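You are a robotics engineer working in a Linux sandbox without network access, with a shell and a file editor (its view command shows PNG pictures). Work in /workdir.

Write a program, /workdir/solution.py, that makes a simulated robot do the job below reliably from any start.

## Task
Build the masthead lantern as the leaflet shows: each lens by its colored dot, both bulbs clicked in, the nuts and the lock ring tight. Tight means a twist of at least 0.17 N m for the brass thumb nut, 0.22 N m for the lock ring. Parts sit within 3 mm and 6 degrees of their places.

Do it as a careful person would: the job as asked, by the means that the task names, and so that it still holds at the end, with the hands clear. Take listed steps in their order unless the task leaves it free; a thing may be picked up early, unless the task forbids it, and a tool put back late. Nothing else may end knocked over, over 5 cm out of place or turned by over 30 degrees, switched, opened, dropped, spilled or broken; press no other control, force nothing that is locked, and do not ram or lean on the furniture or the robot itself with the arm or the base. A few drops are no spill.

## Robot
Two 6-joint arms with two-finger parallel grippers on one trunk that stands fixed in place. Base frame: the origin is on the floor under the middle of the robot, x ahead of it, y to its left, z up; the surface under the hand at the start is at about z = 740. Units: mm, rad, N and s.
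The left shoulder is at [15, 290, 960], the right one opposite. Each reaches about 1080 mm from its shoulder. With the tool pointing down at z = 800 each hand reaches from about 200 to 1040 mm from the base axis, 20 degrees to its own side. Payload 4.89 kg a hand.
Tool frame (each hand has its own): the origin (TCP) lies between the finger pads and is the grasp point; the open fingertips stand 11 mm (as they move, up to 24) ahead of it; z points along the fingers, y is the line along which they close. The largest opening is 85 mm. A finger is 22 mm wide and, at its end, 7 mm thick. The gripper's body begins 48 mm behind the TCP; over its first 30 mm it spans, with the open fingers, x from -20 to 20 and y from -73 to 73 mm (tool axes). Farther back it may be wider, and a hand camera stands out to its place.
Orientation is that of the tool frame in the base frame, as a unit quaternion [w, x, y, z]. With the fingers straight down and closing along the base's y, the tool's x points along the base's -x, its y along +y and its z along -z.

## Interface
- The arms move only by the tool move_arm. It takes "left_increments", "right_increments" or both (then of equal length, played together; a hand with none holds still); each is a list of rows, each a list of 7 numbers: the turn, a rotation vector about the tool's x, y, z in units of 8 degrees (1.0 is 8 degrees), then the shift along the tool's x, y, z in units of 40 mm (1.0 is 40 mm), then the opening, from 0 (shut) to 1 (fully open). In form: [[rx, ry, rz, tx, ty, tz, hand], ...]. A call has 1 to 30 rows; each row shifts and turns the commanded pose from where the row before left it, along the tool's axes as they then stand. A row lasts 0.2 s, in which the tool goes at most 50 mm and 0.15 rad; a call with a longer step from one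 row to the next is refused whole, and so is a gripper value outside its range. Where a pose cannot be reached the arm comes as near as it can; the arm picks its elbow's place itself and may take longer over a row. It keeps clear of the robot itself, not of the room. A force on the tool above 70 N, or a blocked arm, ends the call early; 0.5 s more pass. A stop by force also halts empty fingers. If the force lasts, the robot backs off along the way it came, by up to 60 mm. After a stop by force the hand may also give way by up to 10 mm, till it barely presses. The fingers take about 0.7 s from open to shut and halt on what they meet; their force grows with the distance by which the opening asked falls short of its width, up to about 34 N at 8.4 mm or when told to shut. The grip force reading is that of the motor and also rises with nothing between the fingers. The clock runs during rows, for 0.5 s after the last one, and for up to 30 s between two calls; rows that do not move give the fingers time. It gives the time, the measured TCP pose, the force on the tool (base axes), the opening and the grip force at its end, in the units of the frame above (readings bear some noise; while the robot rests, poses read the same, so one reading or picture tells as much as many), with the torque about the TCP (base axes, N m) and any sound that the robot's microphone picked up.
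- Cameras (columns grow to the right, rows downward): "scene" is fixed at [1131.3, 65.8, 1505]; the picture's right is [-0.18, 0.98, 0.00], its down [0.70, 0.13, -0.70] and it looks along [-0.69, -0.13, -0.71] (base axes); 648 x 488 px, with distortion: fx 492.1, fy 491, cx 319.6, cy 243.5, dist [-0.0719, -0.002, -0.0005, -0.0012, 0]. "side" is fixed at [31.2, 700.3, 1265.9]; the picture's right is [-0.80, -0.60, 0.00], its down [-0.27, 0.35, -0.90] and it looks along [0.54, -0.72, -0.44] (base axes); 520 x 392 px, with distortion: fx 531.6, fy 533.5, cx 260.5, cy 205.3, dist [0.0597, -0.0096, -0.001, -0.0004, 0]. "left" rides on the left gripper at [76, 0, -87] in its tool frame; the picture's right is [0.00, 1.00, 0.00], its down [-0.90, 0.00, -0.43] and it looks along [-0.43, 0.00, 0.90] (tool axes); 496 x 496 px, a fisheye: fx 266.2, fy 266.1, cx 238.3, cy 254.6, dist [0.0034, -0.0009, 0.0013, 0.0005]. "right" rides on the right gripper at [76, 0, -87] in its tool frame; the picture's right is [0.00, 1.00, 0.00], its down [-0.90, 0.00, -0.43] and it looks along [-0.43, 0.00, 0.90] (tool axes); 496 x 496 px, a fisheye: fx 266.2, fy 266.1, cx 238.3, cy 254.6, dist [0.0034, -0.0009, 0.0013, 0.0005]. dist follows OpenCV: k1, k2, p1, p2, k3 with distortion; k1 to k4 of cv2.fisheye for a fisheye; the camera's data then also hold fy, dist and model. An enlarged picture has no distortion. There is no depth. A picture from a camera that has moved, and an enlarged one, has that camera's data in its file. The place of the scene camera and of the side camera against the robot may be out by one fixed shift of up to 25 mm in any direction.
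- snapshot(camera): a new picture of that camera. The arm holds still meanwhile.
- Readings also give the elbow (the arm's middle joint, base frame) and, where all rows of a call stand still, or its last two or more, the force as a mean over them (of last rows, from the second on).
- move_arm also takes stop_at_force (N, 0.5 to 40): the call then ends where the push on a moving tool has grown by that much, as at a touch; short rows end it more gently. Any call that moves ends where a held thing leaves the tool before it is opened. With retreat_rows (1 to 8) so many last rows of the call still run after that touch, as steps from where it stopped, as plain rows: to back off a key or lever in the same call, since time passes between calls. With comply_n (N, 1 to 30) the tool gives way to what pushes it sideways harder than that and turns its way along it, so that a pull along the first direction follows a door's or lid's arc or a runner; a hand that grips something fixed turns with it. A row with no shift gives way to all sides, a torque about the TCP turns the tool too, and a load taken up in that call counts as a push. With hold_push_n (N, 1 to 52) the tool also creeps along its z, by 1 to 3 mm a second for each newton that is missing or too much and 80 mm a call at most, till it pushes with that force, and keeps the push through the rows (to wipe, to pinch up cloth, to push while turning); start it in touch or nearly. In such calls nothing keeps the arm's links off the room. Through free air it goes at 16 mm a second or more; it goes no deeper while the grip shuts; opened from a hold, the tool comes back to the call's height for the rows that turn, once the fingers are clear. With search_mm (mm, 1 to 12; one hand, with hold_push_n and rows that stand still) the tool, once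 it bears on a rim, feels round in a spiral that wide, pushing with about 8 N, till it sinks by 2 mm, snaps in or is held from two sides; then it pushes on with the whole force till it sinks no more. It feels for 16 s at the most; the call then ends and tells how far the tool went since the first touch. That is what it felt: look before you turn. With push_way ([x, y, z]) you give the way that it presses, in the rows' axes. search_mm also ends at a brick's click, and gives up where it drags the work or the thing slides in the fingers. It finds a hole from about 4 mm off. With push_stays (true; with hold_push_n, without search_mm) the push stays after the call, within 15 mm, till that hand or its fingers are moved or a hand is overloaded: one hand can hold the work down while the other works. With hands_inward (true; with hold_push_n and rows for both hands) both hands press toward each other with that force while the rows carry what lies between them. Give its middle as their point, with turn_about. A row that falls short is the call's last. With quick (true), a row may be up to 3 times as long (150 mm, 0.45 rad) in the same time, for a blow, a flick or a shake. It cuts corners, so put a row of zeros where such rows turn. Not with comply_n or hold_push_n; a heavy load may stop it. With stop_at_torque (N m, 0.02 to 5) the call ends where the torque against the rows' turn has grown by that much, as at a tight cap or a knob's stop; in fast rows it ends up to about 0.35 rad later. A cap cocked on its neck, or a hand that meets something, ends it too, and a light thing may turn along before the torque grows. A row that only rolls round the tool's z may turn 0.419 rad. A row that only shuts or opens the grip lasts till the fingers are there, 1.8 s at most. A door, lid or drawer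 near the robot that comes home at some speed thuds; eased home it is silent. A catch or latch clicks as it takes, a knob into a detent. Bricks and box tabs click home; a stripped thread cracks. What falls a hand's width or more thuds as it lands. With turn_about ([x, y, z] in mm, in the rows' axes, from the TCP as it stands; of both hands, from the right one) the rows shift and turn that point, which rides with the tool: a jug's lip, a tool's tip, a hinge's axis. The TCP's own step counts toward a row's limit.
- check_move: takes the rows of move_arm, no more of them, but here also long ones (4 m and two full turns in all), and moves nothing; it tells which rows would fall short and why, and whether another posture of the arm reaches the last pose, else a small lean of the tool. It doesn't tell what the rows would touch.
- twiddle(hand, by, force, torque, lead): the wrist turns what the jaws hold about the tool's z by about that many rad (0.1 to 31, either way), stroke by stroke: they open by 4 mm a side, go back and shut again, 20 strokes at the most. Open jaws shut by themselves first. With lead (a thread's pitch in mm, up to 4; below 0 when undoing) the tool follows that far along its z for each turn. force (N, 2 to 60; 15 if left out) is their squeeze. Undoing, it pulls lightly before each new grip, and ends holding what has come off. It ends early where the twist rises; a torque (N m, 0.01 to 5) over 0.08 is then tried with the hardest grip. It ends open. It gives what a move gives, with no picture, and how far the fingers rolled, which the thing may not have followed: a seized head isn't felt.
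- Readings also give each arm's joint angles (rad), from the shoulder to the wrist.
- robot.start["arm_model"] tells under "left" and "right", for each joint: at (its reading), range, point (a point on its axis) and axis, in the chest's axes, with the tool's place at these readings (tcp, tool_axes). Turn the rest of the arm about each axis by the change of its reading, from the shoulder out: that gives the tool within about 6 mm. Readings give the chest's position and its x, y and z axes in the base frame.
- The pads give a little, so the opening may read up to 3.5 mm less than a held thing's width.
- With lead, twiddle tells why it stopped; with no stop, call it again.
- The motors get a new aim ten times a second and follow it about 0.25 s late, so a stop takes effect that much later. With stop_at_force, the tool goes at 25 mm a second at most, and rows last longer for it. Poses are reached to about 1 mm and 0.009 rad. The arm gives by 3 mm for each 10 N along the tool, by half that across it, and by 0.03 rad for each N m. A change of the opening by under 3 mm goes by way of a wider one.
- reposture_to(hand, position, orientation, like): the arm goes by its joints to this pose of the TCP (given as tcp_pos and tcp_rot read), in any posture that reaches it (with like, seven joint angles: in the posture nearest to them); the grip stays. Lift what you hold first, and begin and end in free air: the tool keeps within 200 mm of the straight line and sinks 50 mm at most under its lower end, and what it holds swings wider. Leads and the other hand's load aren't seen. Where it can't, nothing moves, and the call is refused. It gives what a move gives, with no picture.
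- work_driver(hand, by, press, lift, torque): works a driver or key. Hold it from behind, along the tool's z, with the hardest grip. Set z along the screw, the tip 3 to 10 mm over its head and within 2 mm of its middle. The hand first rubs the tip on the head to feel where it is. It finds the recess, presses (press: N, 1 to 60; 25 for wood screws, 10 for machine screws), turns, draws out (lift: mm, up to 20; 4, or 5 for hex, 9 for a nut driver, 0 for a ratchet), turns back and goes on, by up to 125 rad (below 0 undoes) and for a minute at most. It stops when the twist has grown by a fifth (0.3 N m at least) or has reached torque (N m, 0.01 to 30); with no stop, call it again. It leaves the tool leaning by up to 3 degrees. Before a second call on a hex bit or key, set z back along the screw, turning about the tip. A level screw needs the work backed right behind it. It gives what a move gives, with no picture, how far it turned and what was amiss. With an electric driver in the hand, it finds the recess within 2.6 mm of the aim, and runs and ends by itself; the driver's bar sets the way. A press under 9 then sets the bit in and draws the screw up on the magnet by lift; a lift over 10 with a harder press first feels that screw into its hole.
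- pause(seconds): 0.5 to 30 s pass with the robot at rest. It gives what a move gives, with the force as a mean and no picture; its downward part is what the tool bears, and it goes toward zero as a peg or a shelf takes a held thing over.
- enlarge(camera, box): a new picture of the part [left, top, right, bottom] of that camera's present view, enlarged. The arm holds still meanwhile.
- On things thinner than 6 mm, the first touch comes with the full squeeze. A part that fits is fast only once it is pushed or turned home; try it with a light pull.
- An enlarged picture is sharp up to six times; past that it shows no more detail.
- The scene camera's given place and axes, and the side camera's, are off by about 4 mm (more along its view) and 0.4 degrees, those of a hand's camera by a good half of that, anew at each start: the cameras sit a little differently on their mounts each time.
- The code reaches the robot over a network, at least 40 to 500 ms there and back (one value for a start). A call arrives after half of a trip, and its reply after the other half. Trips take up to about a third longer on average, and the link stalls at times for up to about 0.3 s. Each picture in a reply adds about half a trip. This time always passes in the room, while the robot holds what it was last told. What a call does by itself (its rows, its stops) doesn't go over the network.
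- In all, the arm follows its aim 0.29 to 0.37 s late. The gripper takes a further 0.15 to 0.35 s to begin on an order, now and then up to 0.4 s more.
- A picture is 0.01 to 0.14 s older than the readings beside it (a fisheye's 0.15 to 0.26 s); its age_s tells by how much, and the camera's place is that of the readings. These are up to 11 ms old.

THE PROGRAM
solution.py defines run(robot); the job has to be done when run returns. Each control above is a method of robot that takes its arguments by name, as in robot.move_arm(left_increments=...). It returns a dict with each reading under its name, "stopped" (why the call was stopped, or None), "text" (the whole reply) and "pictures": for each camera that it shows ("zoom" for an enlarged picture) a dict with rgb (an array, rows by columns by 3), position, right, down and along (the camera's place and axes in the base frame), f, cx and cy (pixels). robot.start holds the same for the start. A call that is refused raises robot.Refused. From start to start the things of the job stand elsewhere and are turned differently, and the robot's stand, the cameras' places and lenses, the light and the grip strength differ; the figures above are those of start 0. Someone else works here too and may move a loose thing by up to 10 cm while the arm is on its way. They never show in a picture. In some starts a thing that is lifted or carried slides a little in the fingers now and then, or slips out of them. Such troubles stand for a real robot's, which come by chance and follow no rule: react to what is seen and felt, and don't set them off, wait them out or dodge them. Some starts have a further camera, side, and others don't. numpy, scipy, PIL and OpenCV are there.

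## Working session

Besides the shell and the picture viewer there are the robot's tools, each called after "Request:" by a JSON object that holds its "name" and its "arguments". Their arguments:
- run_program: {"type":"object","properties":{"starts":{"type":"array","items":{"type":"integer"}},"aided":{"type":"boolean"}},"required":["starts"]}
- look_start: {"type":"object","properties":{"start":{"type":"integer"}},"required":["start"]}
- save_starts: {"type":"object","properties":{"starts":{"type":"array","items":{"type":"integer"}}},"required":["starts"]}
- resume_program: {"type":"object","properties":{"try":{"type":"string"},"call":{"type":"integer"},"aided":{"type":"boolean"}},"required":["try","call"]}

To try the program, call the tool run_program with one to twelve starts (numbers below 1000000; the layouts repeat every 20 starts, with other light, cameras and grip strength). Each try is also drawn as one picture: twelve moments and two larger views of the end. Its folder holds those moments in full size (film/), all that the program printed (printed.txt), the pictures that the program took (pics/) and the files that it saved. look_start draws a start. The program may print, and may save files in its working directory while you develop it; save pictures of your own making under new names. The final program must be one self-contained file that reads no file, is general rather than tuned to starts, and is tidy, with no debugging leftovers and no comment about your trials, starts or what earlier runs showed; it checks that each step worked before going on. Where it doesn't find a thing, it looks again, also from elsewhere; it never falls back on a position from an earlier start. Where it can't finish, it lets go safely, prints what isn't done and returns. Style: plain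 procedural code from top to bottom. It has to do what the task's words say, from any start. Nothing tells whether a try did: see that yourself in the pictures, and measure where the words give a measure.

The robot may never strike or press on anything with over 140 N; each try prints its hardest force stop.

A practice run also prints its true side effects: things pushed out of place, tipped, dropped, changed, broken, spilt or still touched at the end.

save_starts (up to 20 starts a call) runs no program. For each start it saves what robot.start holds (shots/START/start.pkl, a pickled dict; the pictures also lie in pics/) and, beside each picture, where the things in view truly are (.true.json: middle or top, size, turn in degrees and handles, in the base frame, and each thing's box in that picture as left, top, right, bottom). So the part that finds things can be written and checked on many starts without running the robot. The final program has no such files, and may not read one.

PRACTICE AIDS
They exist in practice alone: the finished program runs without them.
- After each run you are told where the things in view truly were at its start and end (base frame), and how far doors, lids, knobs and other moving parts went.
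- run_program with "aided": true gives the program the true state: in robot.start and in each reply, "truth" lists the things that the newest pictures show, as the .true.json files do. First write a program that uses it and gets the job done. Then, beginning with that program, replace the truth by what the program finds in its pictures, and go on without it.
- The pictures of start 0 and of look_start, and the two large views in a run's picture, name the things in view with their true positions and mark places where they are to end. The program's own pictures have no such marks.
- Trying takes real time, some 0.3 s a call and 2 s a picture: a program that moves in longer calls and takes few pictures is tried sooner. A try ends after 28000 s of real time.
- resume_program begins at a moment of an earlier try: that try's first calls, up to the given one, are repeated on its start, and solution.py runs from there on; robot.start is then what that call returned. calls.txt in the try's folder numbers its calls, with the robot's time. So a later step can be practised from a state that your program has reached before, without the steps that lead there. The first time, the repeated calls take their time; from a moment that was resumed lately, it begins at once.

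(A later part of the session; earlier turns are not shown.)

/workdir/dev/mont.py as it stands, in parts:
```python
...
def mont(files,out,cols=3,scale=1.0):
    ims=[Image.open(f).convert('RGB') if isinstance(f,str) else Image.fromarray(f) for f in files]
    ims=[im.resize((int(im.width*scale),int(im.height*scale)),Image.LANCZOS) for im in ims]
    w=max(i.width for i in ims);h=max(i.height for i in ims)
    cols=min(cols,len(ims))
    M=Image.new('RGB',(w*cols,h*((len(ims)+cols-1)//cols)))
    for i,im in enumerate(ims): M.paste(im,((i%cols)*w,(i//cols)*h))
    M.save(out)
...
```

```bash
cd /workdir && grep -A1 -E " twiddle " runs/011_start2/log.txt | cut -c1-520; echo; grep -A1 -E " twiddle " runs/011_start1/log.txt | tail -5| cut -c1-520; echo; grep -B12 -A14 "MOVED light screen \[754" runs/011_start14/log.txt | cut -c1-250 | head -40
```

```text
305 t584.7 twiddle [566.7  52.2 837.9] e [ 0.2  0.  -2.4] [   0.1   -0.4 -120. ] F [0.01, -0.07, -0.17] [-0.02, 0.04, -0.02] w 36.8 0.0  ['fingers rolled: 17.802', 'strokes: 7']
   MOVED brass thumb nut [567.0, 52.0, 822.0] -88.0 -> [567.0, 52.0, 819.0] -26.0 0 hand [566.5  52.2 840.3] [566.7  52.2 837.9]
--
306 t647.0 twiddle [567.2  52.7 836.2] e [ 0.5  0.5 -1.7] [-0.1  0.7  0.3] F [0.12, 0.06, -0.02] [-0.01, 0.01, 0.0] w 35.4 0.1  ['fingers rolled: 15.708', 'strokes: 6']
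  T [567.0, 52.0, 817.0] 156.0 [514.0, 81.0, 779.0] 61.0
307 t683.6 twiddle [566.9  51.9 836.1] e [-0.3 -0.8 -0.1] [  0.8   0.3 135.8] F [0.01, 0.28, -0.07] [-0.03, 0.03, -0.01] w 36.2 0.1 the twist at the wrist rose to the torque asked for ['fingers rolled: 4.835', 'strokes: 4', 'stopped: the twist at the wrist rose to the torque asked for']
  T [567.0, 52.0, 816.0] -117.0 [514.0, 81.0, 779.0] 61.0
--
337 t786.9 twiddle [521.5 140.6 837.1] e [ 0.4 -0.5 -1.9] [  -0.2    0.2 -109.7] F [-0.02, -0.09, 0.02] [0.02, 0.01, 0.02] w 35.4 0.0  ['fingers rolled: 17.628', 'strokes: 7']
   MOVED brass thumb nut [522.0, 141.0, 822.0] -75.0 -> [522.0, 141.0, 819.0] -5.0 0 hand [521.1 141.1 839. ] [521.5 140.6 837.1]
--
338 t848.8 twiddle [521.8 141.4 833.9] e [ 0.3  0.8 -3.2] [0.1 0.3 0.4] F [0.22, -0.03, -0.02] [0.02, 0.01, -0.01] w 35.4 0.0  ['fingers rolled: 15.708', 'strokes: 6']
  T [521.0, 141.0, 817.0] 176.0 [514.0, 82.0, 779.0] 61.0
339 t884.3 twiddle [521.8 141.4 832.8] e [ 0.   0.  -1.1] [  2.    0.7 137.2] F [-0.19, -0.07, -0.03] [-0.01, -0.02, -0.01] w 35.4 0.1 the twist at the wrist rose to the torque asked for ['fingers rolled: 4.852', 'strokes: 4', 'stopped: the twist at the wrist rose to the torque asked for']
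  T [521.0, 141.0, 816.0] -105.0 [514.0, 82.0, 779.0] 61.0
--
362 t981.7 twiddle [466.5  45.  839.2] e [-0.3  0.5 -2.1] [  -0.    -0.8 -119.3] F [0.06, -0.01, -0.01] [-0.01, 0.01, -0.01] w 36.7 0.1  ['fingers rolled: 17.802', 'strokes: 7']
   MOVED brass thumb nut [467.0, 45.0, 822.0] -93.0 -> [467.0, 45.0, 819.0] -33.0 0 hand [466.8  44.5 841.3] [466.5  45.  839.2]
--
363 t1044.5 twiddle [466.5  44.  836.7] e [ 0.  -1.  -2.5] [0.2 1.  0.5] F [-0.02, -0.2, -0.08] [0.03, -0.02, -0.01] w 36.7 0.0  ['fingers rolled: 15.708', 'strokes: 6']
  T [467.0, 45.0, 817.0] 143.0 [514.0, 82.0, 779.0] 61.0
364 t1081.4 twiddle [466.7  44.7 836. ] e [ 0.2  0.7 -0.7] [  1.6   1.  140.2] F [-0.18, 0.27, 0.03] [0.02, 0.0, 0.06] w 36.4 0.1 the twist at the wrist rose to the torque asked for ['fingers rolled: 4.485', 'strokes: 4', 'stopped: the twist at the wrist rose to the torque asked for']
  T [467.0, 45.0, 816.0] -113.0 [514.0, 81.0, 779.0] 61.0
--
462 t1301.0 twiddle [514.7  81.6 850.6] e [ 0.7  0.  -4.3] [  -0.1   -1.  -119.3] F [0.07, 0.28, 0.17] [0.02, -0.04, -0.01] w 72.0 0.0  ['fingers rolled: 17.802', 'strokes: 7']
   MOVED lock ring [515.0, 82.0, 842.0] 48.0 -> [515.0, 82.0, 837.0] 108.0 0 hand [514.   81.6 854.9] [514.7  81.6 850.6]
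--
463 t1326.2 twiddle [514.2  82.1 849. ] e [-0.5  0.5 -1.6] [ -0.5   1.3 134.1] F [0.11, 0.21, -0.09] [0.02, 0.0, -0.01] w 72.0 0.0 the twist at the wrist rose to the torque asked for ['fingers rolled: 1.798', 'strokes: 3', 'stopped: the twist at the wrist rose to the torque asked for']
   MOVED light screen [551.0, 61.0, 778.0] -30.0 -> [537.0, 47.0, 778.0] -56.0 0 hand [514.7  81.6 850.6] [514.2  82.1 849. ]

432 t1271.0 twiddle [581.7 196.1 849.4] e [ 0.1  0.4 -5.3] [  -0.    -0.3 -109.7] F [0.0, -0.2, -0.05] [0.0, 0.0, 0.0] w 71.3 0.1  ['fingers rolled: 17.628', 'strokes: 7']
   MOVED lock ring [582.0, 196.0, 842.0] -123.0 -> [582.0, 196.0, 837.0] -54.0 0 hand [581.6 195.7 854.7] [581.7 196.1 849.4]
--
433 t1295.3 twiddle [581.9 196.  848.1] e [ 0.2 -0.1 -1.3] [ 0.1  0.1 93.3] F [-0.17, 0.14, 0.02] [-0.03, 0.02, -0.01] w 71.3 0.1 the twist at the wrist rose to the torque asked for ['fingers rolled: 1.414', 'strokes: 3', 'stopped: the twist at the wrist rose to the torque asked for']
   MOVED light screen [592.0, 155.0, 778.0] -77.0 -> [588.0, 154.0, 778.0] -81.0 0 hand [581.7 196.1 849.4] [581.9 196.  848.1]

105 t177.4 sv [717.9 224.  857.9] e [-40.1  -4.3  68. ] [ 0.8 -1.  -2.8] F [-1.0, -0.3, -0.4] [0.03, 0.03, -0.02] w 24.8 0.1  ['right hand out of reach, approached as far as the arm can: row 8 (row 8: joint 3 at its end (1 is at the shoulder); short 
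106 t179.2 sv [721.3 223.3 847.7] e [-24.7  -3.7  37.4] [ 0.8 -1.  -2.3] F [-0.1, -0.1, 0.8] [-0.01, 0.0, -0.01] w 24.8 0.0  ['right hand out of reach, approached as far as the arm can: row 5 (row 5: joint 3 at its end (1 is at the shoulder); short b
107 t180.8 sv [724.4 222.6 840. ] e [-22.6  -4.2  32.8] [ 1.  -1.1 -1.8] F [-0.2, -0.7, -0.3] [0.03, 0.02, 0.01] w 24.8 0.0  ['right hand out of reach, approached as far as the arm can: row 4 (row 4: joint 3 at its end (1 is at the shoulder); short b
108 t182.4 sv [727.5 221.6 832.7] e [-20.4  -5.   27.8] [ 1.1 -1.2 -1.3] F [0.5, -0.4, 1.3] [0.02, 0.08, 0.01] w 24.8 0.1  ['right hand out of reach, approached as far as the arm can: row 4 (row 4: joint 3 at its end (1 is at the shoulder); short by 
109 t183.8 sv [729.3 221.3 828.6] e [-19.5  -5.   25.9] [ 1.1 -1.3 -1.3] F [0.1, 0.2, -0.3] [0.01, -0.02, 0.02] w 24.8 0.1  ['right hand out of reach, approached as far as the arm can: row 3 (row 3: joint 3 at its end (1 is at the shoulder); short by
110 t185.2 sv [731.1 220.2 824.2] e [-18.3  -6.   22.7] [ 1.1 -1.3 -0.8] F [0.1, 0.2, 0.0] [0.0, 0.01, -0.02] w 24.8 0.0  ['right hand out of reach, approached as far as the arm can: row 3 (row 3: joint 3 at its end (1 is at the shoulder); short by 4
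111 t186.6 sv [732.8 219.6 819.1] e [-17.1  -6.3  18.9] [ 1.2 -1.3 -0.8] F [0.6, 0.2, -0.7] [0.0, 0.03, -0.01] w 24.8 0.0  ['right hand out of reach, approached as far as the arm can: row 3 (row 3: joint 3 at its end (1 is at the shoulder); short by 
112 t187.8 sv [733.9 219.3 815.6] e [-16.5  -6.4  16.9] [ 1.2 -1.4 -0.8] F [0.0, 0.9, -0.1] [0.0, -0.01, -0.02] w 24.8 0.1  ['right hand out of reach, approached as far as the arm can: row 2 (row 2: joint 3 at its end (1 is at the shoulder); short by
113 t189.0 sv [733.9 219.4 813.8] e [-16.9  -6.2  16.2] [ 1.2 -1.3 -0.8] F [-0.1, 0.1, -0.6] [-0.01, 0.01, 0.02] w 24.8 0.0  ['right hand out of reach, approached as far as the arm can: row 2 (row 2: joint 3 at its end (1 is at the shoulder); short b
114 t190.2 sv [735.4 218.8 811.7] e [-15.4  -6.9  14.6] [ 1.4 -1.3 -0.6] F [0.4, -0.6, -0.5] [0.02, 0.05, -0.01] w 24.8 0.0  ['right hand out of reach, approached as far as the arm can: row 2 (row 2: joint 3 at its end (1 is at the shoulder); short b
115 t191.4 sv [736.3 218.5 811.4] e [-14.9  -7.   15. ] [ 1.6 -1.4 -0.6] F [-0.3, 0.3, 2.3] [0.03, 0.02, -0.05] w 24.8 0.6  ['right hand out of reach, approached as far as the arm can: row 2 (row 2: joint 3 at its end (1 is at the shoulder); short by
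116 t193.4 grip [736.4 218.4 813.2] e [ 0.1 -0.1  1.8] [0. 0. 0.] F [-0.05, -0.29, 4.86] [0.0, -0.03, -0.02] w 0.1 30.1  
   MOVED light screen [754.0, 228.0, 764.0] -175.0 -> [755.0, 222.0, 765.0] -176.0 15 hand [736.3 218.5 811.4] [736.4 218.4 813.2]
117 t195.6 grip [736.3 218.3 813.3] e [ 0.  -0.2  1.9] [0. 0. 0.] F [-0.2, -0.04, 0.43] [0.0, 0.0, 0.0] w 24.9 0.0  
   MOVED light screen [755.0, 222.0, 765.0] -176.0 -> [754.0, 228.0, 764.0] -176.0 1 hand [736.4 218.4 813.2] [736.3 218.3 813.3]
118 t196.5 go [736.2 218.3 817.4] e [ -21.8  -10.  -102.6] [ 1.6 -1.4 -0.5] F [0.6, 0.3, 0.1] [0.01, 0.02, -0.01] w 24.9 0.1  ['right hand out of reach, approached as far as the arm can: row 1 (row 1: joint 3 at its end (1 is at the shoulder); short 
PART light screen 1 right
119 t197.5 go [736.5 217.3 822.4] e [-21.5 -11.  -97.6] [ 1.7 -1.4  0.5] F [0.4, 0.4, 0.3] [0.0, 0.0, -0.01] w 24.9 0.1  ['right hand out of reach, approached as far as the arm can: row 1 (row 1: joint 3 at its end (1 is at the shoulder); short by 30
120 t198.5 go [736.4 217.2 823.3] e [-21.6 -11.1 -19.7] [ 1.7 -1.4  0.5] F [-0.1, 0.4, 0.5] [-0.02, -0.02, -0.02] w 24.9 0.1  ['right hand out of reach, approached as far as the arm can: row 1 (row 1: joint 3 at its end (1 is at the shoulder); short 
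122 t200.0 go [738.1 217.  819.1] e [-19.9 -11.3  27.2] [ 1.7 -1.4  0.5] F [-0.5, -0.2, 0.7] [0.02, 0.03, -0.01] w 24.9 0.2  ['right hand out of reach, approached as far as the arm can: row 2 (row 2: joint 3 at its end (1 is at the shoulder); short b
123 t201.2 sv [738.6 217.5 815.9] e [-19.4 -10.8  26. ] [ 1.7 -1.5  0.4] F [0.6, 0.0, 0.8] [-0.02, -0.02, -0.01] w 24.9 0.0  ['right hand out of reach, approached as far as the arm can: row 2 (row 2: joint 3 at its end (1 is at the shoulder); short b
124 t202.4 sv [738.5 217.5 814. ] e [-13.7  -7.5  16.3] [ 1.7 -1.5  0.5] F [0.4, 0.2, 0.2] [-0.03, 0.04, 0.02] w 24.9 0.0  ['right hand out of reach, approached as far as the arm can: row 2 (row 2: joint 3 at its end (1 is at the shoulder); short by 
125 t203.6 sv [739.9 217.  811.9] e [-12.2  -8.   14.8] [ 1.7 -1.5  0.5] F [-0.6, -0.6, -0.4] [0.0, 0.03, 0.0] w 24.9 0.1  ['right hand out of reach, approached as far as the arm can: row 2 (row 2: joint 3 at its end (1 is at the shoulder); short by 
126 t204.8 sv [739.9 217.2 811.6] e [-12.7  -7.7  15.1] [ 1.7 -1.5  0.5] F [-1.0, 1.0, 2.7] [0.01, 0.01, -0.01] w 24.9 0.2  ['right hand out of reach, approached as far as the arm can: row 2 (row 2: joint 3 at its end (1 is at the shoulder); short by
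127 t206.0 sv [740.1 217.1 811.5] e [-12.5  -7.9  15.1] [ 1.9 -1.5  0.5] F [-1.2, -0.1, 5.7] [0.07, 0.05, 0.04] w 25.2 0.9  ['right hand out of reach, approached as far as the arm can: row 2 (row 2: joint 3 at its end (1 is at the shoulder); short by
128 t207.2 sv [740.4 217.3 811.4] e [-12.2  -7.6  15. ] [ 2.  -1.5  0.6] F [-3.6, 1.0, 9.2] [0.14, 0.08, 0.03] w 25.2 1.1  ['right hand out of reach, approached as far as the arm can: row 2 (row 2: joint 3 at its end (1 is at the shoulder); short by 
129 t208.4 sv [740.6 218.5 810.7] e [-12.1  -6.5  14.3] [ 2.1 -1.8  0.1] F [-3.3, 1.0, 13.8] [0.18, 0.14, 0.03] w 25.7 2.3  ['right hand out of reach, approached as far as the arm can: row 2 (row 2: joint 3 at its end (1 is at the shoulder); short by
```

```bash
cd /workdir && grep -B6 -A3 "SLIP sv red lens (array(\[ 0.7" runs/011_start0/log.txt | cut -c1-220; echo; for s in 0 1 2 3 4 5 7 8 10 11 14 19; do echo "== $s" $(grep SEAT runs/011_start$s/log.txt | sed -E 's/.*SEAT ([a-z]+ )*([a-z]+) (True|False) ([0-9.]+).*/\2:\4/' | tr '\n' ' '); done; echo; grep -h heard runs/011_start*/log.txt | sed -E 's/^[0-9]+ t[0-9.]+ ([a-z]+) .*(heard[^]]*).*/\1 \2/' | sort | uniq -c
```

```text
167 t293.8 sv [491.8  58.5 828.6] e [ 0.9 -1.6 14.6] [-0.1 -1.  -0. ] F [-14.2, -8.2, 37.5] [0.2, -0.26, 0.0] w 7.4 34.0  
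   MOVED lantern base [544.0, 50.0, 779.0] -157.0 -> [541.0, 51.0, 779.0] -160.0 0 hand [492.7  62.8 860. ] [491.8  58.5 828.6]
   MOVED light screen [527.0, 89.0, 778.0] 113.0 -> [527.0, 92.0, 778.0] 110.0 0 hand [492.7  62.8 860. ] [491.8  58.5 828.6]
   MOVED light screen [514.0, 20.0, 778.0] -134.0 -> [510.0, 22.0, 778.0] -140.0 2 hand [492.7  62.8 860. ] [491.8  58.5 828.6]
   MOVED light screen [586.0, 51.0, 778.0] 0.0 -> [583.0, 50.0, 778.0] -3.0 0 hand [492.7  62.8 860. ] [491.8  58.5 828.6]
   MOVED wide bulb [544.0, 50.0, 779.0] -37.0 -> [541.0, 51.0, 779.0] -40.0 0 hand [492.7  62.8 860. ] [491.8  58.5 828.6]
   SLIP sv red lens (array([ 0.7,  8.3, 25. ]), 0) [ 3.2  8.4 20.8] 23 [501.0, 60.0, 808.0] hand [492.7  62.8 860. ] [491.8  58.5 828.6] w 7.4
168 t295.4 sv [491.2  61.8 818.9] e [-0.   2.2  0.5] [ 0.2 -0.6  0.2] F [-14.5, -1.3, 38.9] [0.15, -0.59, 0.36] w 7.8 33.6  
   SLIP sv red lens (array([ 3.2,  8.4, 20.8]), 23) [ 3.5  7.1 16. ] 30 [499.0, 64.0, 803.0] hand [491.8  58.5 828.6] [491.2  61.8 818.9] w 7.8
169 t296.6 sv [491.4  62.5 817. ] e [0.4 4.1 2.1] [ 0.4 -0.6  0.4] F [-15.7, 6.0, 41.8] [0.23, -0.55, 0.3] w 8.4 33.6  

== 0 bulb:21.5 screen:13.7 screen:12.6 screen:13.9 lens:21.4 lens:14.8 lens:14.1 deck:65.3 nut:73.9 nut:74.7 nut:74.7 bulb:92.2 ring:91.2 dome:99.8 ring:90.9
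== 1 bulb:21.6 screen:13.3 screen:80.4 screen:13.9 lens:13.7 lens:13.6 lens:13.0 deck:61.8 nut:74.3 nut:74.8 nut:75.3 bulb:93.0 ring:92.0 dome:99.9 ring:90.6
== 2 bulb:21.1 screen:14.1 screen:13.9 screen:62.8 lens:18.7 lens:18.8 lens:13.5 deck:62.5 nut:73.7 nut:72.4 nut:74.7 bulb:92.3 ring:91.7 dome:100.7 ring:90.8
== 3 bulb:21.9 screen:14.0 screen:13.4 screen:13.8 lens:13.9 lens:13.6 lens:13.0 deck:61.9 nut:72.7 nut:74.5 nut:74.0 bulb:92.5 ring:90.7 dome:100.1 ring:90.8
== 4 bulb:22.1 screen:14.3 screen:13.1 lens:14.5 lens:13.6 lens:13.4 deck:62.0 nut:73.5 nut:73.9 nut:74.2 bulb:92.6 ring:91.6 dome:99.6 ring:89.9
== 5 bulb:21.2 screen:13.5 screen:16.7 screen:14.2 lens:13.8 lens:17.5 lens:13.8 deck:62.3 nut:73.3 nut:74.4 nut:74.5 bulb:92.7 ring:91.5 dome:100.1 ring:90.6
== 7 bulb:20.6 screen:14.9 screen:13.9 screen:14.0 lens:15.6 lens:13.9 lens:12.9 deck:62.6 nut:73.9 nut:74.3 nut:74.1 bulb:92.1 ring:92.2 dome:99.8 ring:91.4
== 8 bulb:20.1 screen:48.6 screen:14.2 screen:18.1 lens:14.2 lens:23.9 lens:14.0 deck:68.9 nut:75.5 nut:73.6 nut:75.1 bulb:112.2 ring:97.5 dome:106.7 ring:97.7
== 10 bulb:20.3 screen:16.5 screen:14.6 screen:14.0 lens:13.9 lens:16.6 lens:13.9 deck:63.1 nut:73.1 nut:76.6 nut:74.3 bulb:91.5 ring:91.7 dome:99.5 ring:91.2
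== 11 screen:13.8 screen:13.7 screen:13.3 lens:14.4 lens:13.8 lens:13.6 deck:62.7 nut:74.0 nut:74.6 nut:73.9 bulb:91.8 ring:91.8 dome:99.8 ring:90.4
== 14 bulb:21.3 screen:14.0 screen:14.6 lens:14.1 lens:13.0 lens:13.4 deck:61.3 nut:73.4 nut:74.6 nut:74.3 bulb:91.8 ring:91.4 dome:99.5 ring:91.6
== 19 bulb:22.2 screen:15.0 lens:14.1 lens:14.6 lens:13.1 deck:62.0 nut:73.7 nut:74.3 nut:74.4 bulb:93.2 ring:91.4 dome:99.4 ring:90.3

      1 go heard: thud', 'stopped in row 12 (left hand): the held thing left the tool; the commanded pose is now the measured one'
      1 grip heard: thud'
     22 push heard: snap'
      1 twiddle heard: thud, thud, thud', 'fingers rolled: 15.708', 'strokes: 6'
```

```bash
cd /workdir && cat > dev/ds.py <<'EOF'
import pickle,json,numpy as np,cv2,os
STARTS=[0,1,2,3,4,5,7,8,10,11,14,19]
def loadpic(stem):
    j=json.load(open(stem+'.json'))
    p={k:(np.array(v,float) if isinstance(v,list) else v) for k,v in j.items() if k!='truth'}
    p['rgb']=cv2.imread(stem+'.png')[:,:,::-1].copy()
    return p
def metas(s,tag=None):
    return [m for m in pickle.load(open(f'/workdir/data/{s}/meta.pkl','rb')) if tag is None or m['tag']==tag]
def pic(s,m): return loadpic(f"/workdir/data/{s}/{m['n']:03d}_zoom")
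EOF
python3 - <<'EOF'
import sys; sys.path.insert(0,'dev')
from ds import *; from mont import mont
mont([pic(4,m)['rgb'] for m in metas(4,'survey')],'tmp/a.png',4,0.8)
print(open('data/4/%03d_zoom.json'%metas(4,'survey')[0]['n']).read())
EOF
```

```text
Traceback (most recent call last):
  File "<stdin>", line 3, in <module>
  File "/workdir/dev/ds.py", line 10, in pic
    def pic(s,m): return loadpic(f"/workdir/data/{s}/{m['n']:03d}_zoom")
                         ~~~~~~~^^^^^^^^^^^^^^^^^^^^^^^^^^^^^^^^^^^^^^^^
  File "/workdir/dev/ds.py", line 4, in loadpic
    j=json.load(open(stem+'.json'))
                ~~~~^^^^^^^^^^^^^^
FileNotFoundError: [Errno 2] No such file or directory: '/workdir/data/4/004_zoom.json'
```

View /workdir/tmp/a.png

```text
The path /workdir/tmp/a.png does not exist. Please provide a valid path.
```

```bash
cd /workdir && ls -la data/4 | head; du -sh data runs shots; ls runs/011_start4 runs/011_start4/pics | head -30; for s in 0 1 2 3 4 5 7 8 10 11 14 19; do echo $s $(ls data/$s | wc -l) $(ls runs/011_start$s/pics | wc -l); done
```

```text
total 21328
drwxr-xr-x  2 agent agent   4096 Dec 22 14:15 .
drwxr-xr-x 14 agent agent   4096 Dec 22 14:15 ..
-rw-r--r--  1 agent agent    192 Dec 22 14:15 005_zoom.json
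-rw-r--r--  1 agent agent 265246 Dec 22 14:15 005_zoom.png
-rw-r--r--  1 agent agent    194 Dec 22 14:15 007_zoom.json
-rw-r--r--  1 agent agent 264481 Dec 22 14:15 007_zoom.png
-rw-r--r--  1 agent agent    192 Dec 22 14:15 010_zoom.json
-rw-r--r--  1 agent agent 283013 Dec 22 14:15 010_zoom.png
-rw-r--r--  1 agent agent    192 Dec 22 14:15 012_zoom.json
263M	data
488M	runs
85M	shots
runs/011_start4:
calls.txt
film
film.png
log.txt
meta.pkl
pics
printed.txt
solution.py

runs/011_start4/pics:
000_left.json
000_left.png
000_right.json
000_right.png
000_scene.json
000_scene.png
000_side.json
000_side.png
005_zoom.json
005_zoom.png
007_zoom.json
007_zoom.png
010_zoom.json
010_zoom.png
012_zoom.json
012_zoom.png
015_zoom.json
015_zoom.png
017_zoom.json
0 161 168
1 163 170
2 165 172
3 163 170
4 155 162
5 163 170
7 177 184
8 167 174
10 161 168
11 157 164
14 159 166
19 153 160
```

```bash
cd /workdir && python3 - <<'EOF'
import sys,os; sys.path.insert(0,'dev')
from ds import *
for s in STARTS:
    a=[m['n'] for m in metas(s)]; b=sorted(int(f[:3]) for f in os.listdir(f'data/{s}') if f.endswith('png'))
    print(s,len(a),len(b),set(np.subtract(b,a)))
EOF
head -8 runs/011_start4/calls.txt | cut -c1-150; cat data/4/005_zoom.json
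```

```text
0 80 80 {np.int64(1), np.int64(2), np.int64(3), np.int64(4), np.int64(5), np.int64(6), np.int64(7), np.int64(8), np.int64(9), np.int64(10), np.int64(11), np.int64(12), np.int64(13), np.int64(15), np.int64(16), np.int64(17), np.int64(18), np.int64(20), np.int64(21), np.int64(24), np.int64(26), np.int64(28), np.int64(29), np.int64(30), np.int64(31), np.int64(32), np.int64(33), np.int64(35), np.int64(36), np.int64(37), np.int64(38), np.int64(39), np.int64(40), np.int64(42), np.int64(43), np.int64(46), np.int64(48), np.int64(49), np.int64(51), np.int64(52), np.int64(53), np.int64(54), np.int64(55)}
1 81 81 {np.int64(1), np.int64(2), np.int64(3), np.int64(4), np.int64(5), np.int64(6), np.int64(7), np.int64(8), np.int64(9), np.int64(10), np.int64(11), np.int64(12), np.int64(13), np.int64(15), np.int64(16), np.int64(18), np.int64(19), np.int64(21), np.int64(24), np.int64(25), np.int64(26), np.int64(27), np.int64(28), np.int64(29), np.int64(30), np.int64(31), np.int64(32), np.int64(33), np.int64(34), np.int64(35), np.int64(36), np.int64(38), np.int64(39), np.int64(40), np.int64(41), np.int64(42), np.int64(46), np.int64(49), np.int64(50), np.int64(52), np.int64(53), np.int64(54), np.int64(55), np.int64(56)}
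2 82 82 {np.int64(1), np.int64(2), np.int64(3), np.int64(4), np.int64(5), np.int64(6), np.int64(7), np.int64(8), np.int64(9), np.int64(10), np.int64(11), np.int64(12), np.int64(15), np.int64(16), np.int64(19), np.int64(20), np.int64(22), np.int64(24), np.int64(25), np.int64(27), np.int64(28), np.int64(29), np.int64(30), np.int64(31), np.int64(33), np.int64(34), np.int64(35), np.int64(36), np.int64(37), np.int64(38), np.int64(39), np.int64(40), np.int64(41), np.int64(42), np.int64(43), np.int64(47), np.int64(50), np.int64(51), np.int64(53), np.int64(54), np.int64(55), np.int64(56), np.int64(57)}
3 81 81 {np.int64(1), np.int64(2), np.int64(3), np.int64(4), np.int64(5), np.int64(6), np.int64(7), np.int64(8), np.int64(9), np.int64(10), np.int64(11), np.int64(12), np.int64(13), np.int64(14), np.int64(15), np.int64(17), np.int64(18), np.int64(19), np.int64(20), np.int64(22), np.int64(23), np.int64(24), np.int64(25), np.int64(27), np.int64(29), np.int64(31), np.int64(32), np.int64(33), np.int64(34), np.int64(35), np.int64(36), np.int64(37), np.int64(38), np.int64(39), np.int64(40), np.int64(41), np.int64(42), np.int64(43), np.int64(44), np.int64(47), np.int64(50), np.int64(51), np.int64(53), np.int64(54), np.int64(55), np.int64(56), np.int64(57)}
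4 77 77 {np.int64(1), np.int64(2), np.int64(3), np.int64(4), np.int64(5), np.int64(6), np.int64(7), np.int64(8), np.int64(9), np.int64(10), np.int64(11), np.int64(12), np.int64(13), np.int64(14), np.int64(15), np.int64(17), np.int64(18), np.int64(19), np.int64(20), np.int64(22), np.int64(24), np.int64(25), np.int64(26), np.int64(27), np.int64(29), np.int64(30), np.int64(31), np.int64(32), np.int64(33), np.int64(34), np.int64(35), np.int64(36), np.int64(37), np.int64(38), np.int64(39), np.int64(40), np.int64(41), np.int64(45), np.int64(49), np.int64(51), np.int64(52), np.int64(53), np.int64(54), np.int64(55)}
5 81 81 {np.int64(1), np.int64(2), np.int64(3), np.int64(4), np.int64(5), np.int64(6), np.int64(7), np.int64(8), np.int64(9), np.int64(10), np.int64(11), np.int64(12), np.int64(15), np.int64(17), np.int64(18), np.int64(19), np.int64(20), np.int64(22), np.int64(24), np.int64(25), np.int64(26), np.int64(27), np.int64(29), np.int64(30), np.int64(31), np.int64(32), np.int64(33), np.int64(34), np.int64(35), np.int64(36), np.int64(37), np.int64(38), np.int64(39), np.int64(40), np.int64(41), np.int64(42), np.int64(46), np.int64(48), np.int64(49), np.int64(51), np.int64(52), np.int64(53), np.int64(54), np.int64(55)}
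7 88 88 {np.int64(1), np.int64(2), np.int64(3), np.int64(4), np.int64(6), np.int64(7), np.int64(8), np.int64(9), np.int64(10), np.int64(11), np.int64(12), np.int64(13), np.int64(14), np.int64(15), np.int64(17), np.int64(18), np.int64(21), np.int64(22), np.int64(24), np.int64(25), np.int64(26), np.int64(27), np.int64(28), np.int64(29), np.int64(31), np.int64(33), np.int64(34), np.int64(35), np.int64(36), np.int64(37), np.int64(38), np.int64(39), np.int64(40), np.int64(41), np.int64(42), np.int64(43), np.int64(44), np.int64(45), np.int64(46), np.int64(47), np.int64(51), np.int64(53), np.int64(54), np.int64(56), np.int64(57), np.int64(58), np.int64(59), np.int64(60)}
8 83 83 {np.int64(1), np.int64(2), np.int64(3), np.int64(4), np.int64(5), np.int64(6), np.int64(7), np.int64(8), np.int64(9), np.int64(10), np.int64(11), np.int64(12), np.int64(13), np.int64(14), np.int64(15), np.int64(16), np.int64(18), np.int64(19), np.int64(21), np.int64(22), np.int64(24), np.int64(27), np.int64(28), np.int64(29), np.int64(30), np.int64(31), np.int64(32), np.int64(33), np.int64(34), np.int64(35), np.int64(36), np.int64(37), np.int64(38), np.int64(39), np.int64(41), np.int64(42), np.int64(43), np.int64(44), np.int64(45), np.int64(46), np.int64(47), np.int64(50), np.int64(52), np.int64(53), np.int64(54), np.int64(55), np.int64(56), np.int64(57)}
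10 80 80 {np.int64(1), np.int64(2), np.int64(3), np.int64(4), np.int64(5), np.int64(6), np.int64(7), np.int64(8), np.int64(9), np.int64(10), np.int64(11), np.int64(12), np.int64(13), np.int64(15), np.int64(16), np.int64(17), np.int64(18), np.int64(20), np.int64(21), np.int64(23), np.int64(25), np.int64(26), np.int64(27), np.int64(28), np.int64(30), np.int64(32), np.int64(33), np.int64(34), np.int64(36), np.int64(37), np.int64(38), np.int64(39), np.int64(40), np.int64(41), np.int64(44), np.int64(47), np.int64(48), np.int64(50), np.int64(51), np.int64(52), np.int64(53), np.int64(54)}
11 78 78 {np.int64(1), np.int64(2), np.int64(3), np.int64(4), np.int64(5), np.int64(6), np.int64(7), np.int64(8), np.int64(9), np.int64(10), np.int64(11), np.int64(12), np.int64(13), np.int64(14), np.int64(17), np.int64(18), np.int64(21), np.int64(23), np.int64(24), np.int64(25), np.int64(26), np.int64(27), np.int64(28), np.int64(29), np.int64(30), np.int64(31), np.int64(32), np.int64(33), np.int64(34), np.int64(35), np.int64(36), np.int64(37), np.int64(38), np.int64(39), np.int64(40), np.int64(41), np.int64(44), np.int64(48), np.int64(51), np.int64(52), np.int64(53), np.int64(54)}
14 79 79 {np.int64(1), np.int64(2), np.int64(3), np.int64(4), np.int64(5), np.int64(6), np.int64(7), np.int64(8), np.int64(9), np.int64(10), np.int64(11), np.int64(12), np.int64(13), np.int64(15), np.int64(16), np.int64(18), np.int64(19), np.int64(21), np.int64(22), np.int64(23), np.int64(25), np.int64(28), np.int64(29), np.int64(30), np.int64(32), np.int64(33), np.int64(34), np.int64(35), np.int64(36), np.int64(37), np.int64(38), np.int64(39), np.int64(40), np.int64(41), np.int64(42), np.int64(45), np.int64(49), np.int64(51), np.int64(52), np.int64(53), np.int64(55)}
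19 76 76 {np.int64(1), np.int64(2), np.int64(3), np.int64(4), np.int64(5), np.int64(6), np.int64(7), np.int64(8), np.int64(9), np.int64(10), np.int64(11), np.int64(12), np.int64(13), np.int64(15), np.int64(16), np.int64(18), np.int64(19), np.int64(20), np.int64(21), np.int64(22), np.int64(23), np.int64(24), np.int64(25), np.int64(26), np.int64(27), np.int64(28), np.int64(29), np.int64(30), np.int64(31), np.int64(32), np.int64(33), np.int64(34), np.int64(35), np.int64(36), np.int64(37), np.int64(38), np.int64(39), np.int64(42), np.int64(46), np.int64(49), np.int64(50), np.int64(51), np.int64(52)}
1 1.1 s move_arm
2 3.2 s move_arm
3 6.6 s move_arm
4 6.9 s enlarge
5 9.8 s move_arm
6 10.1 s enlarge
7 13.1 s move_arm
8 13.4 s enlarge
{"position": [420.1, 548.5, 1158.1], "right": [-0.0019, 1.0, 0.0001], "down": [0.9023, 0.0016, 0.4312], "along": [0.4312, 0.001, -0.9023], "f": 337.2, "cx": 247.3, "cy": 488.6, "age_s": 0.244}
```

```bash
cd /workdir && cat > dev/ds.py <<'EOF'
import pickle,json,numpy as np,cv2,os,functools
STARTS=[0,1,2,3,4,5,7,8,10,11,14,19]
def loadpic(stem):
    j=json.load(open(stem+'.json'))
    p={k:(np.array(v,float) if isinstance(v,list) else v) for k,v in j.items() if k!='truth'}
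    p['rgb']=cv2.imread(stem+'.png')[:,:,::-1].copy()
    return p
@functools.cache
def _m(s):
    M=pickle.load(open(f'/workdir/data/{s}/meta.pkl','rb'))
    for m,f in zip(M,sorted(f[:-4] for f in os.listdir(f'/workdir/data/{s}') if f.endswith('png'))): m['stem']=f'/workdir/data/{s}/{f}'
    return M
def metas(s,tag=None): return [m for m in _m(s) if tag is None or m['tag']==tag]
def pic(m): return loadpic(m['stem'])
EOF
python3 - <<'EOF'
import sys; sys.path.insert(0,'dev')
from ds import *; from mont import mont
mont([pic(m)['rgb'] for m in metas(4,'survey')],'tmp/a.png',4,0.8)
mont([pic(m)['rgb'] for m in metas(5,'pick')],'tmp/b.png',6,0.55)
EOF
```

```text
(no output)
```

View /workdir/tmp/a.png

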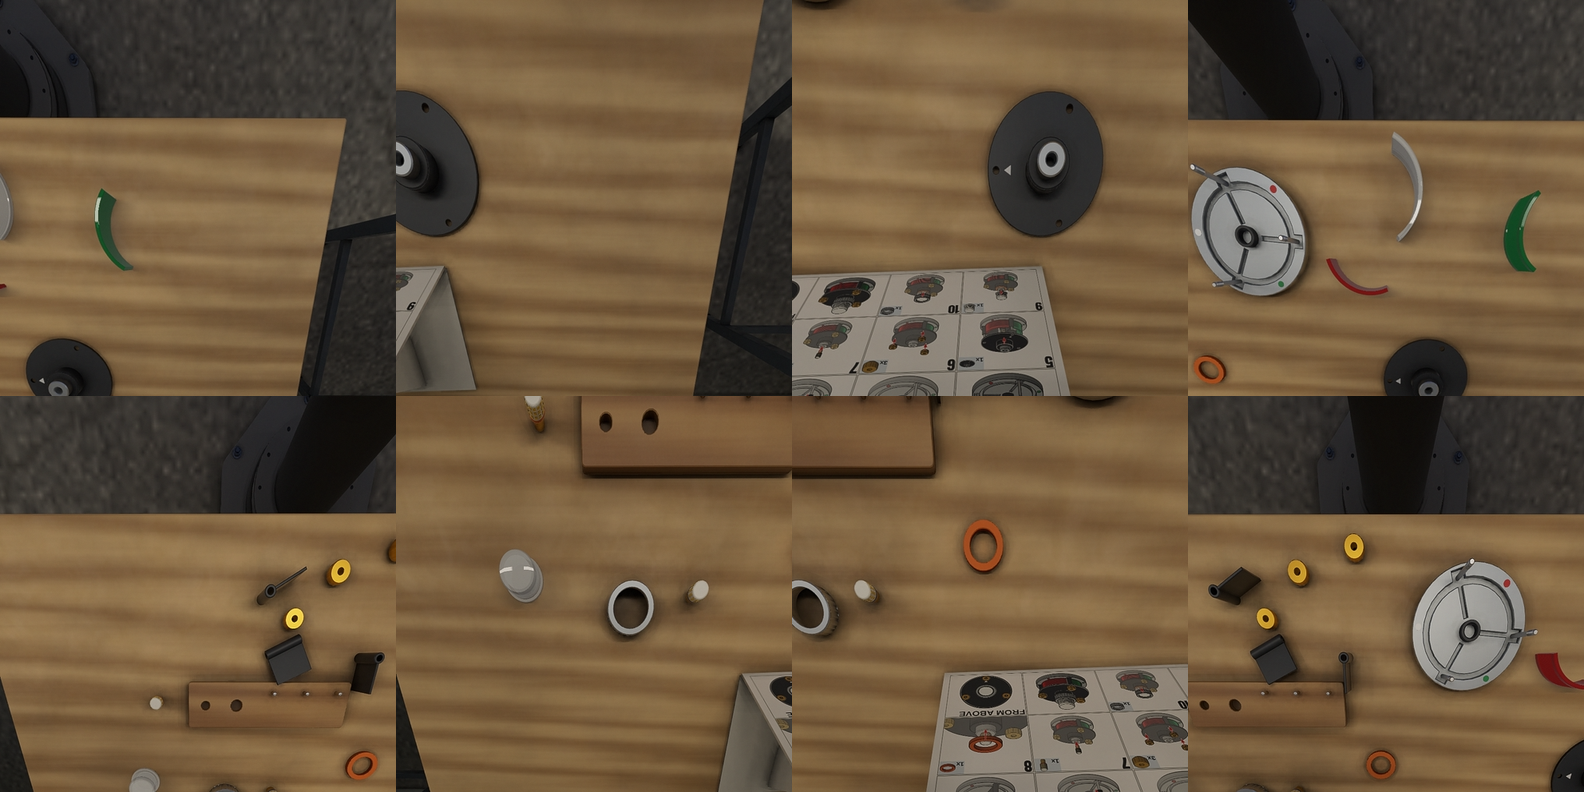

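View /workdir/tmp/b.png

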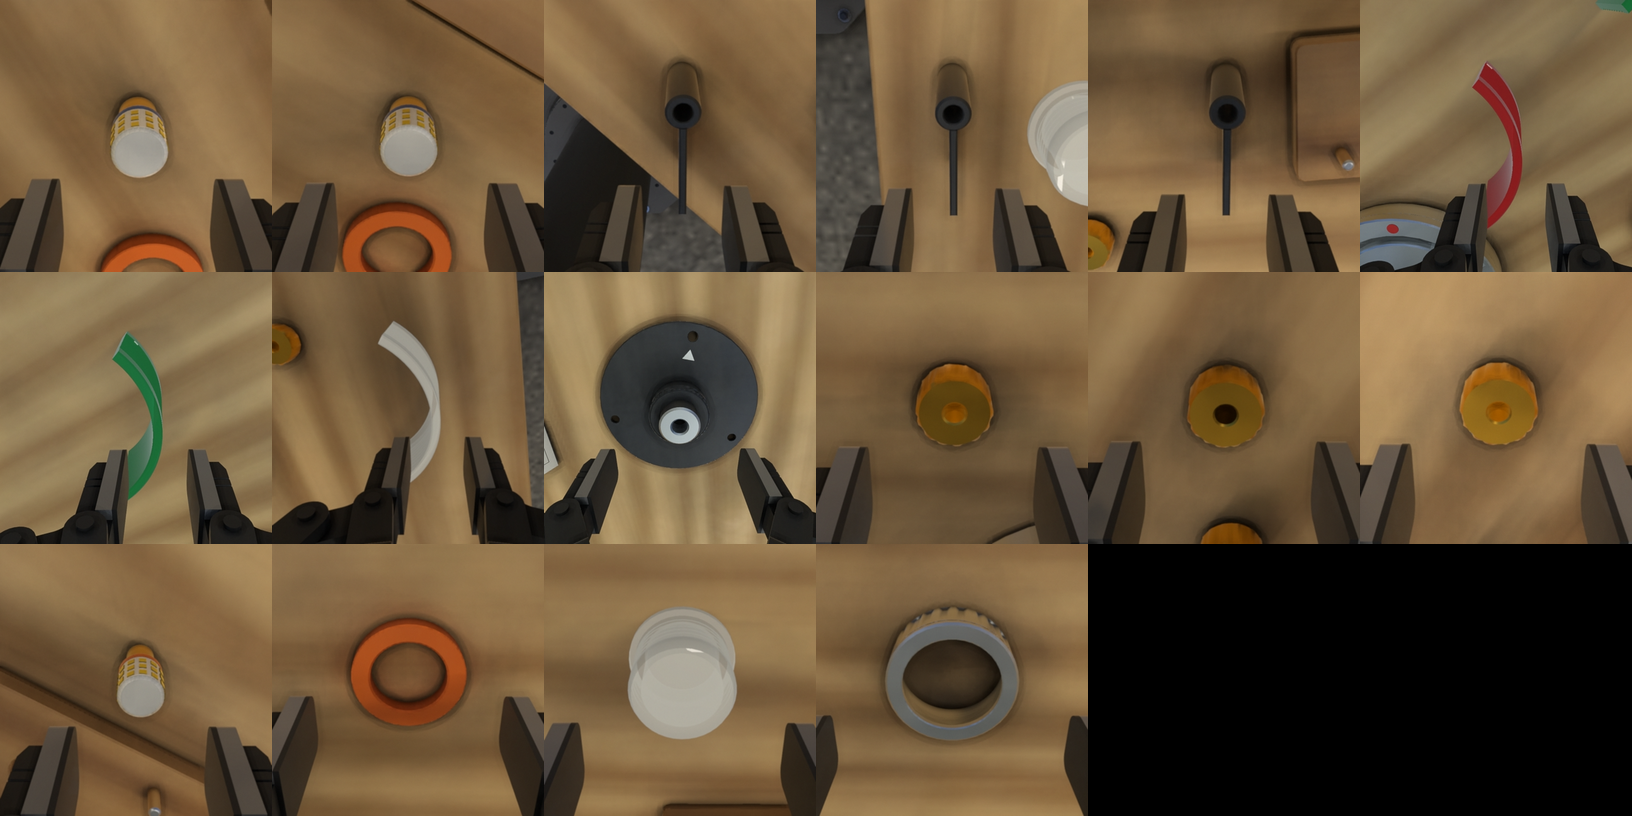

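```bash
cd /workdir && python3 - <<'EOF'
import sys; sys.path.insert(0,'dev')
from ds import *; from mont import mont
idx=[0,2,4,6,7,8,11,12,13,14]
L=[]
for tag in('high','hover','check'): L+=[pic(metas(5,tag)[i])['rgb'] for i in idx]
mont(L[0:5]+L[10:15]+L[20:25],'tmp/a.png',5,0.7)
mont(L[5:10]+L[15:20]+L[25:30],'tmp/b.png',5,0.7)
EOF
```

```text
(no output)
```

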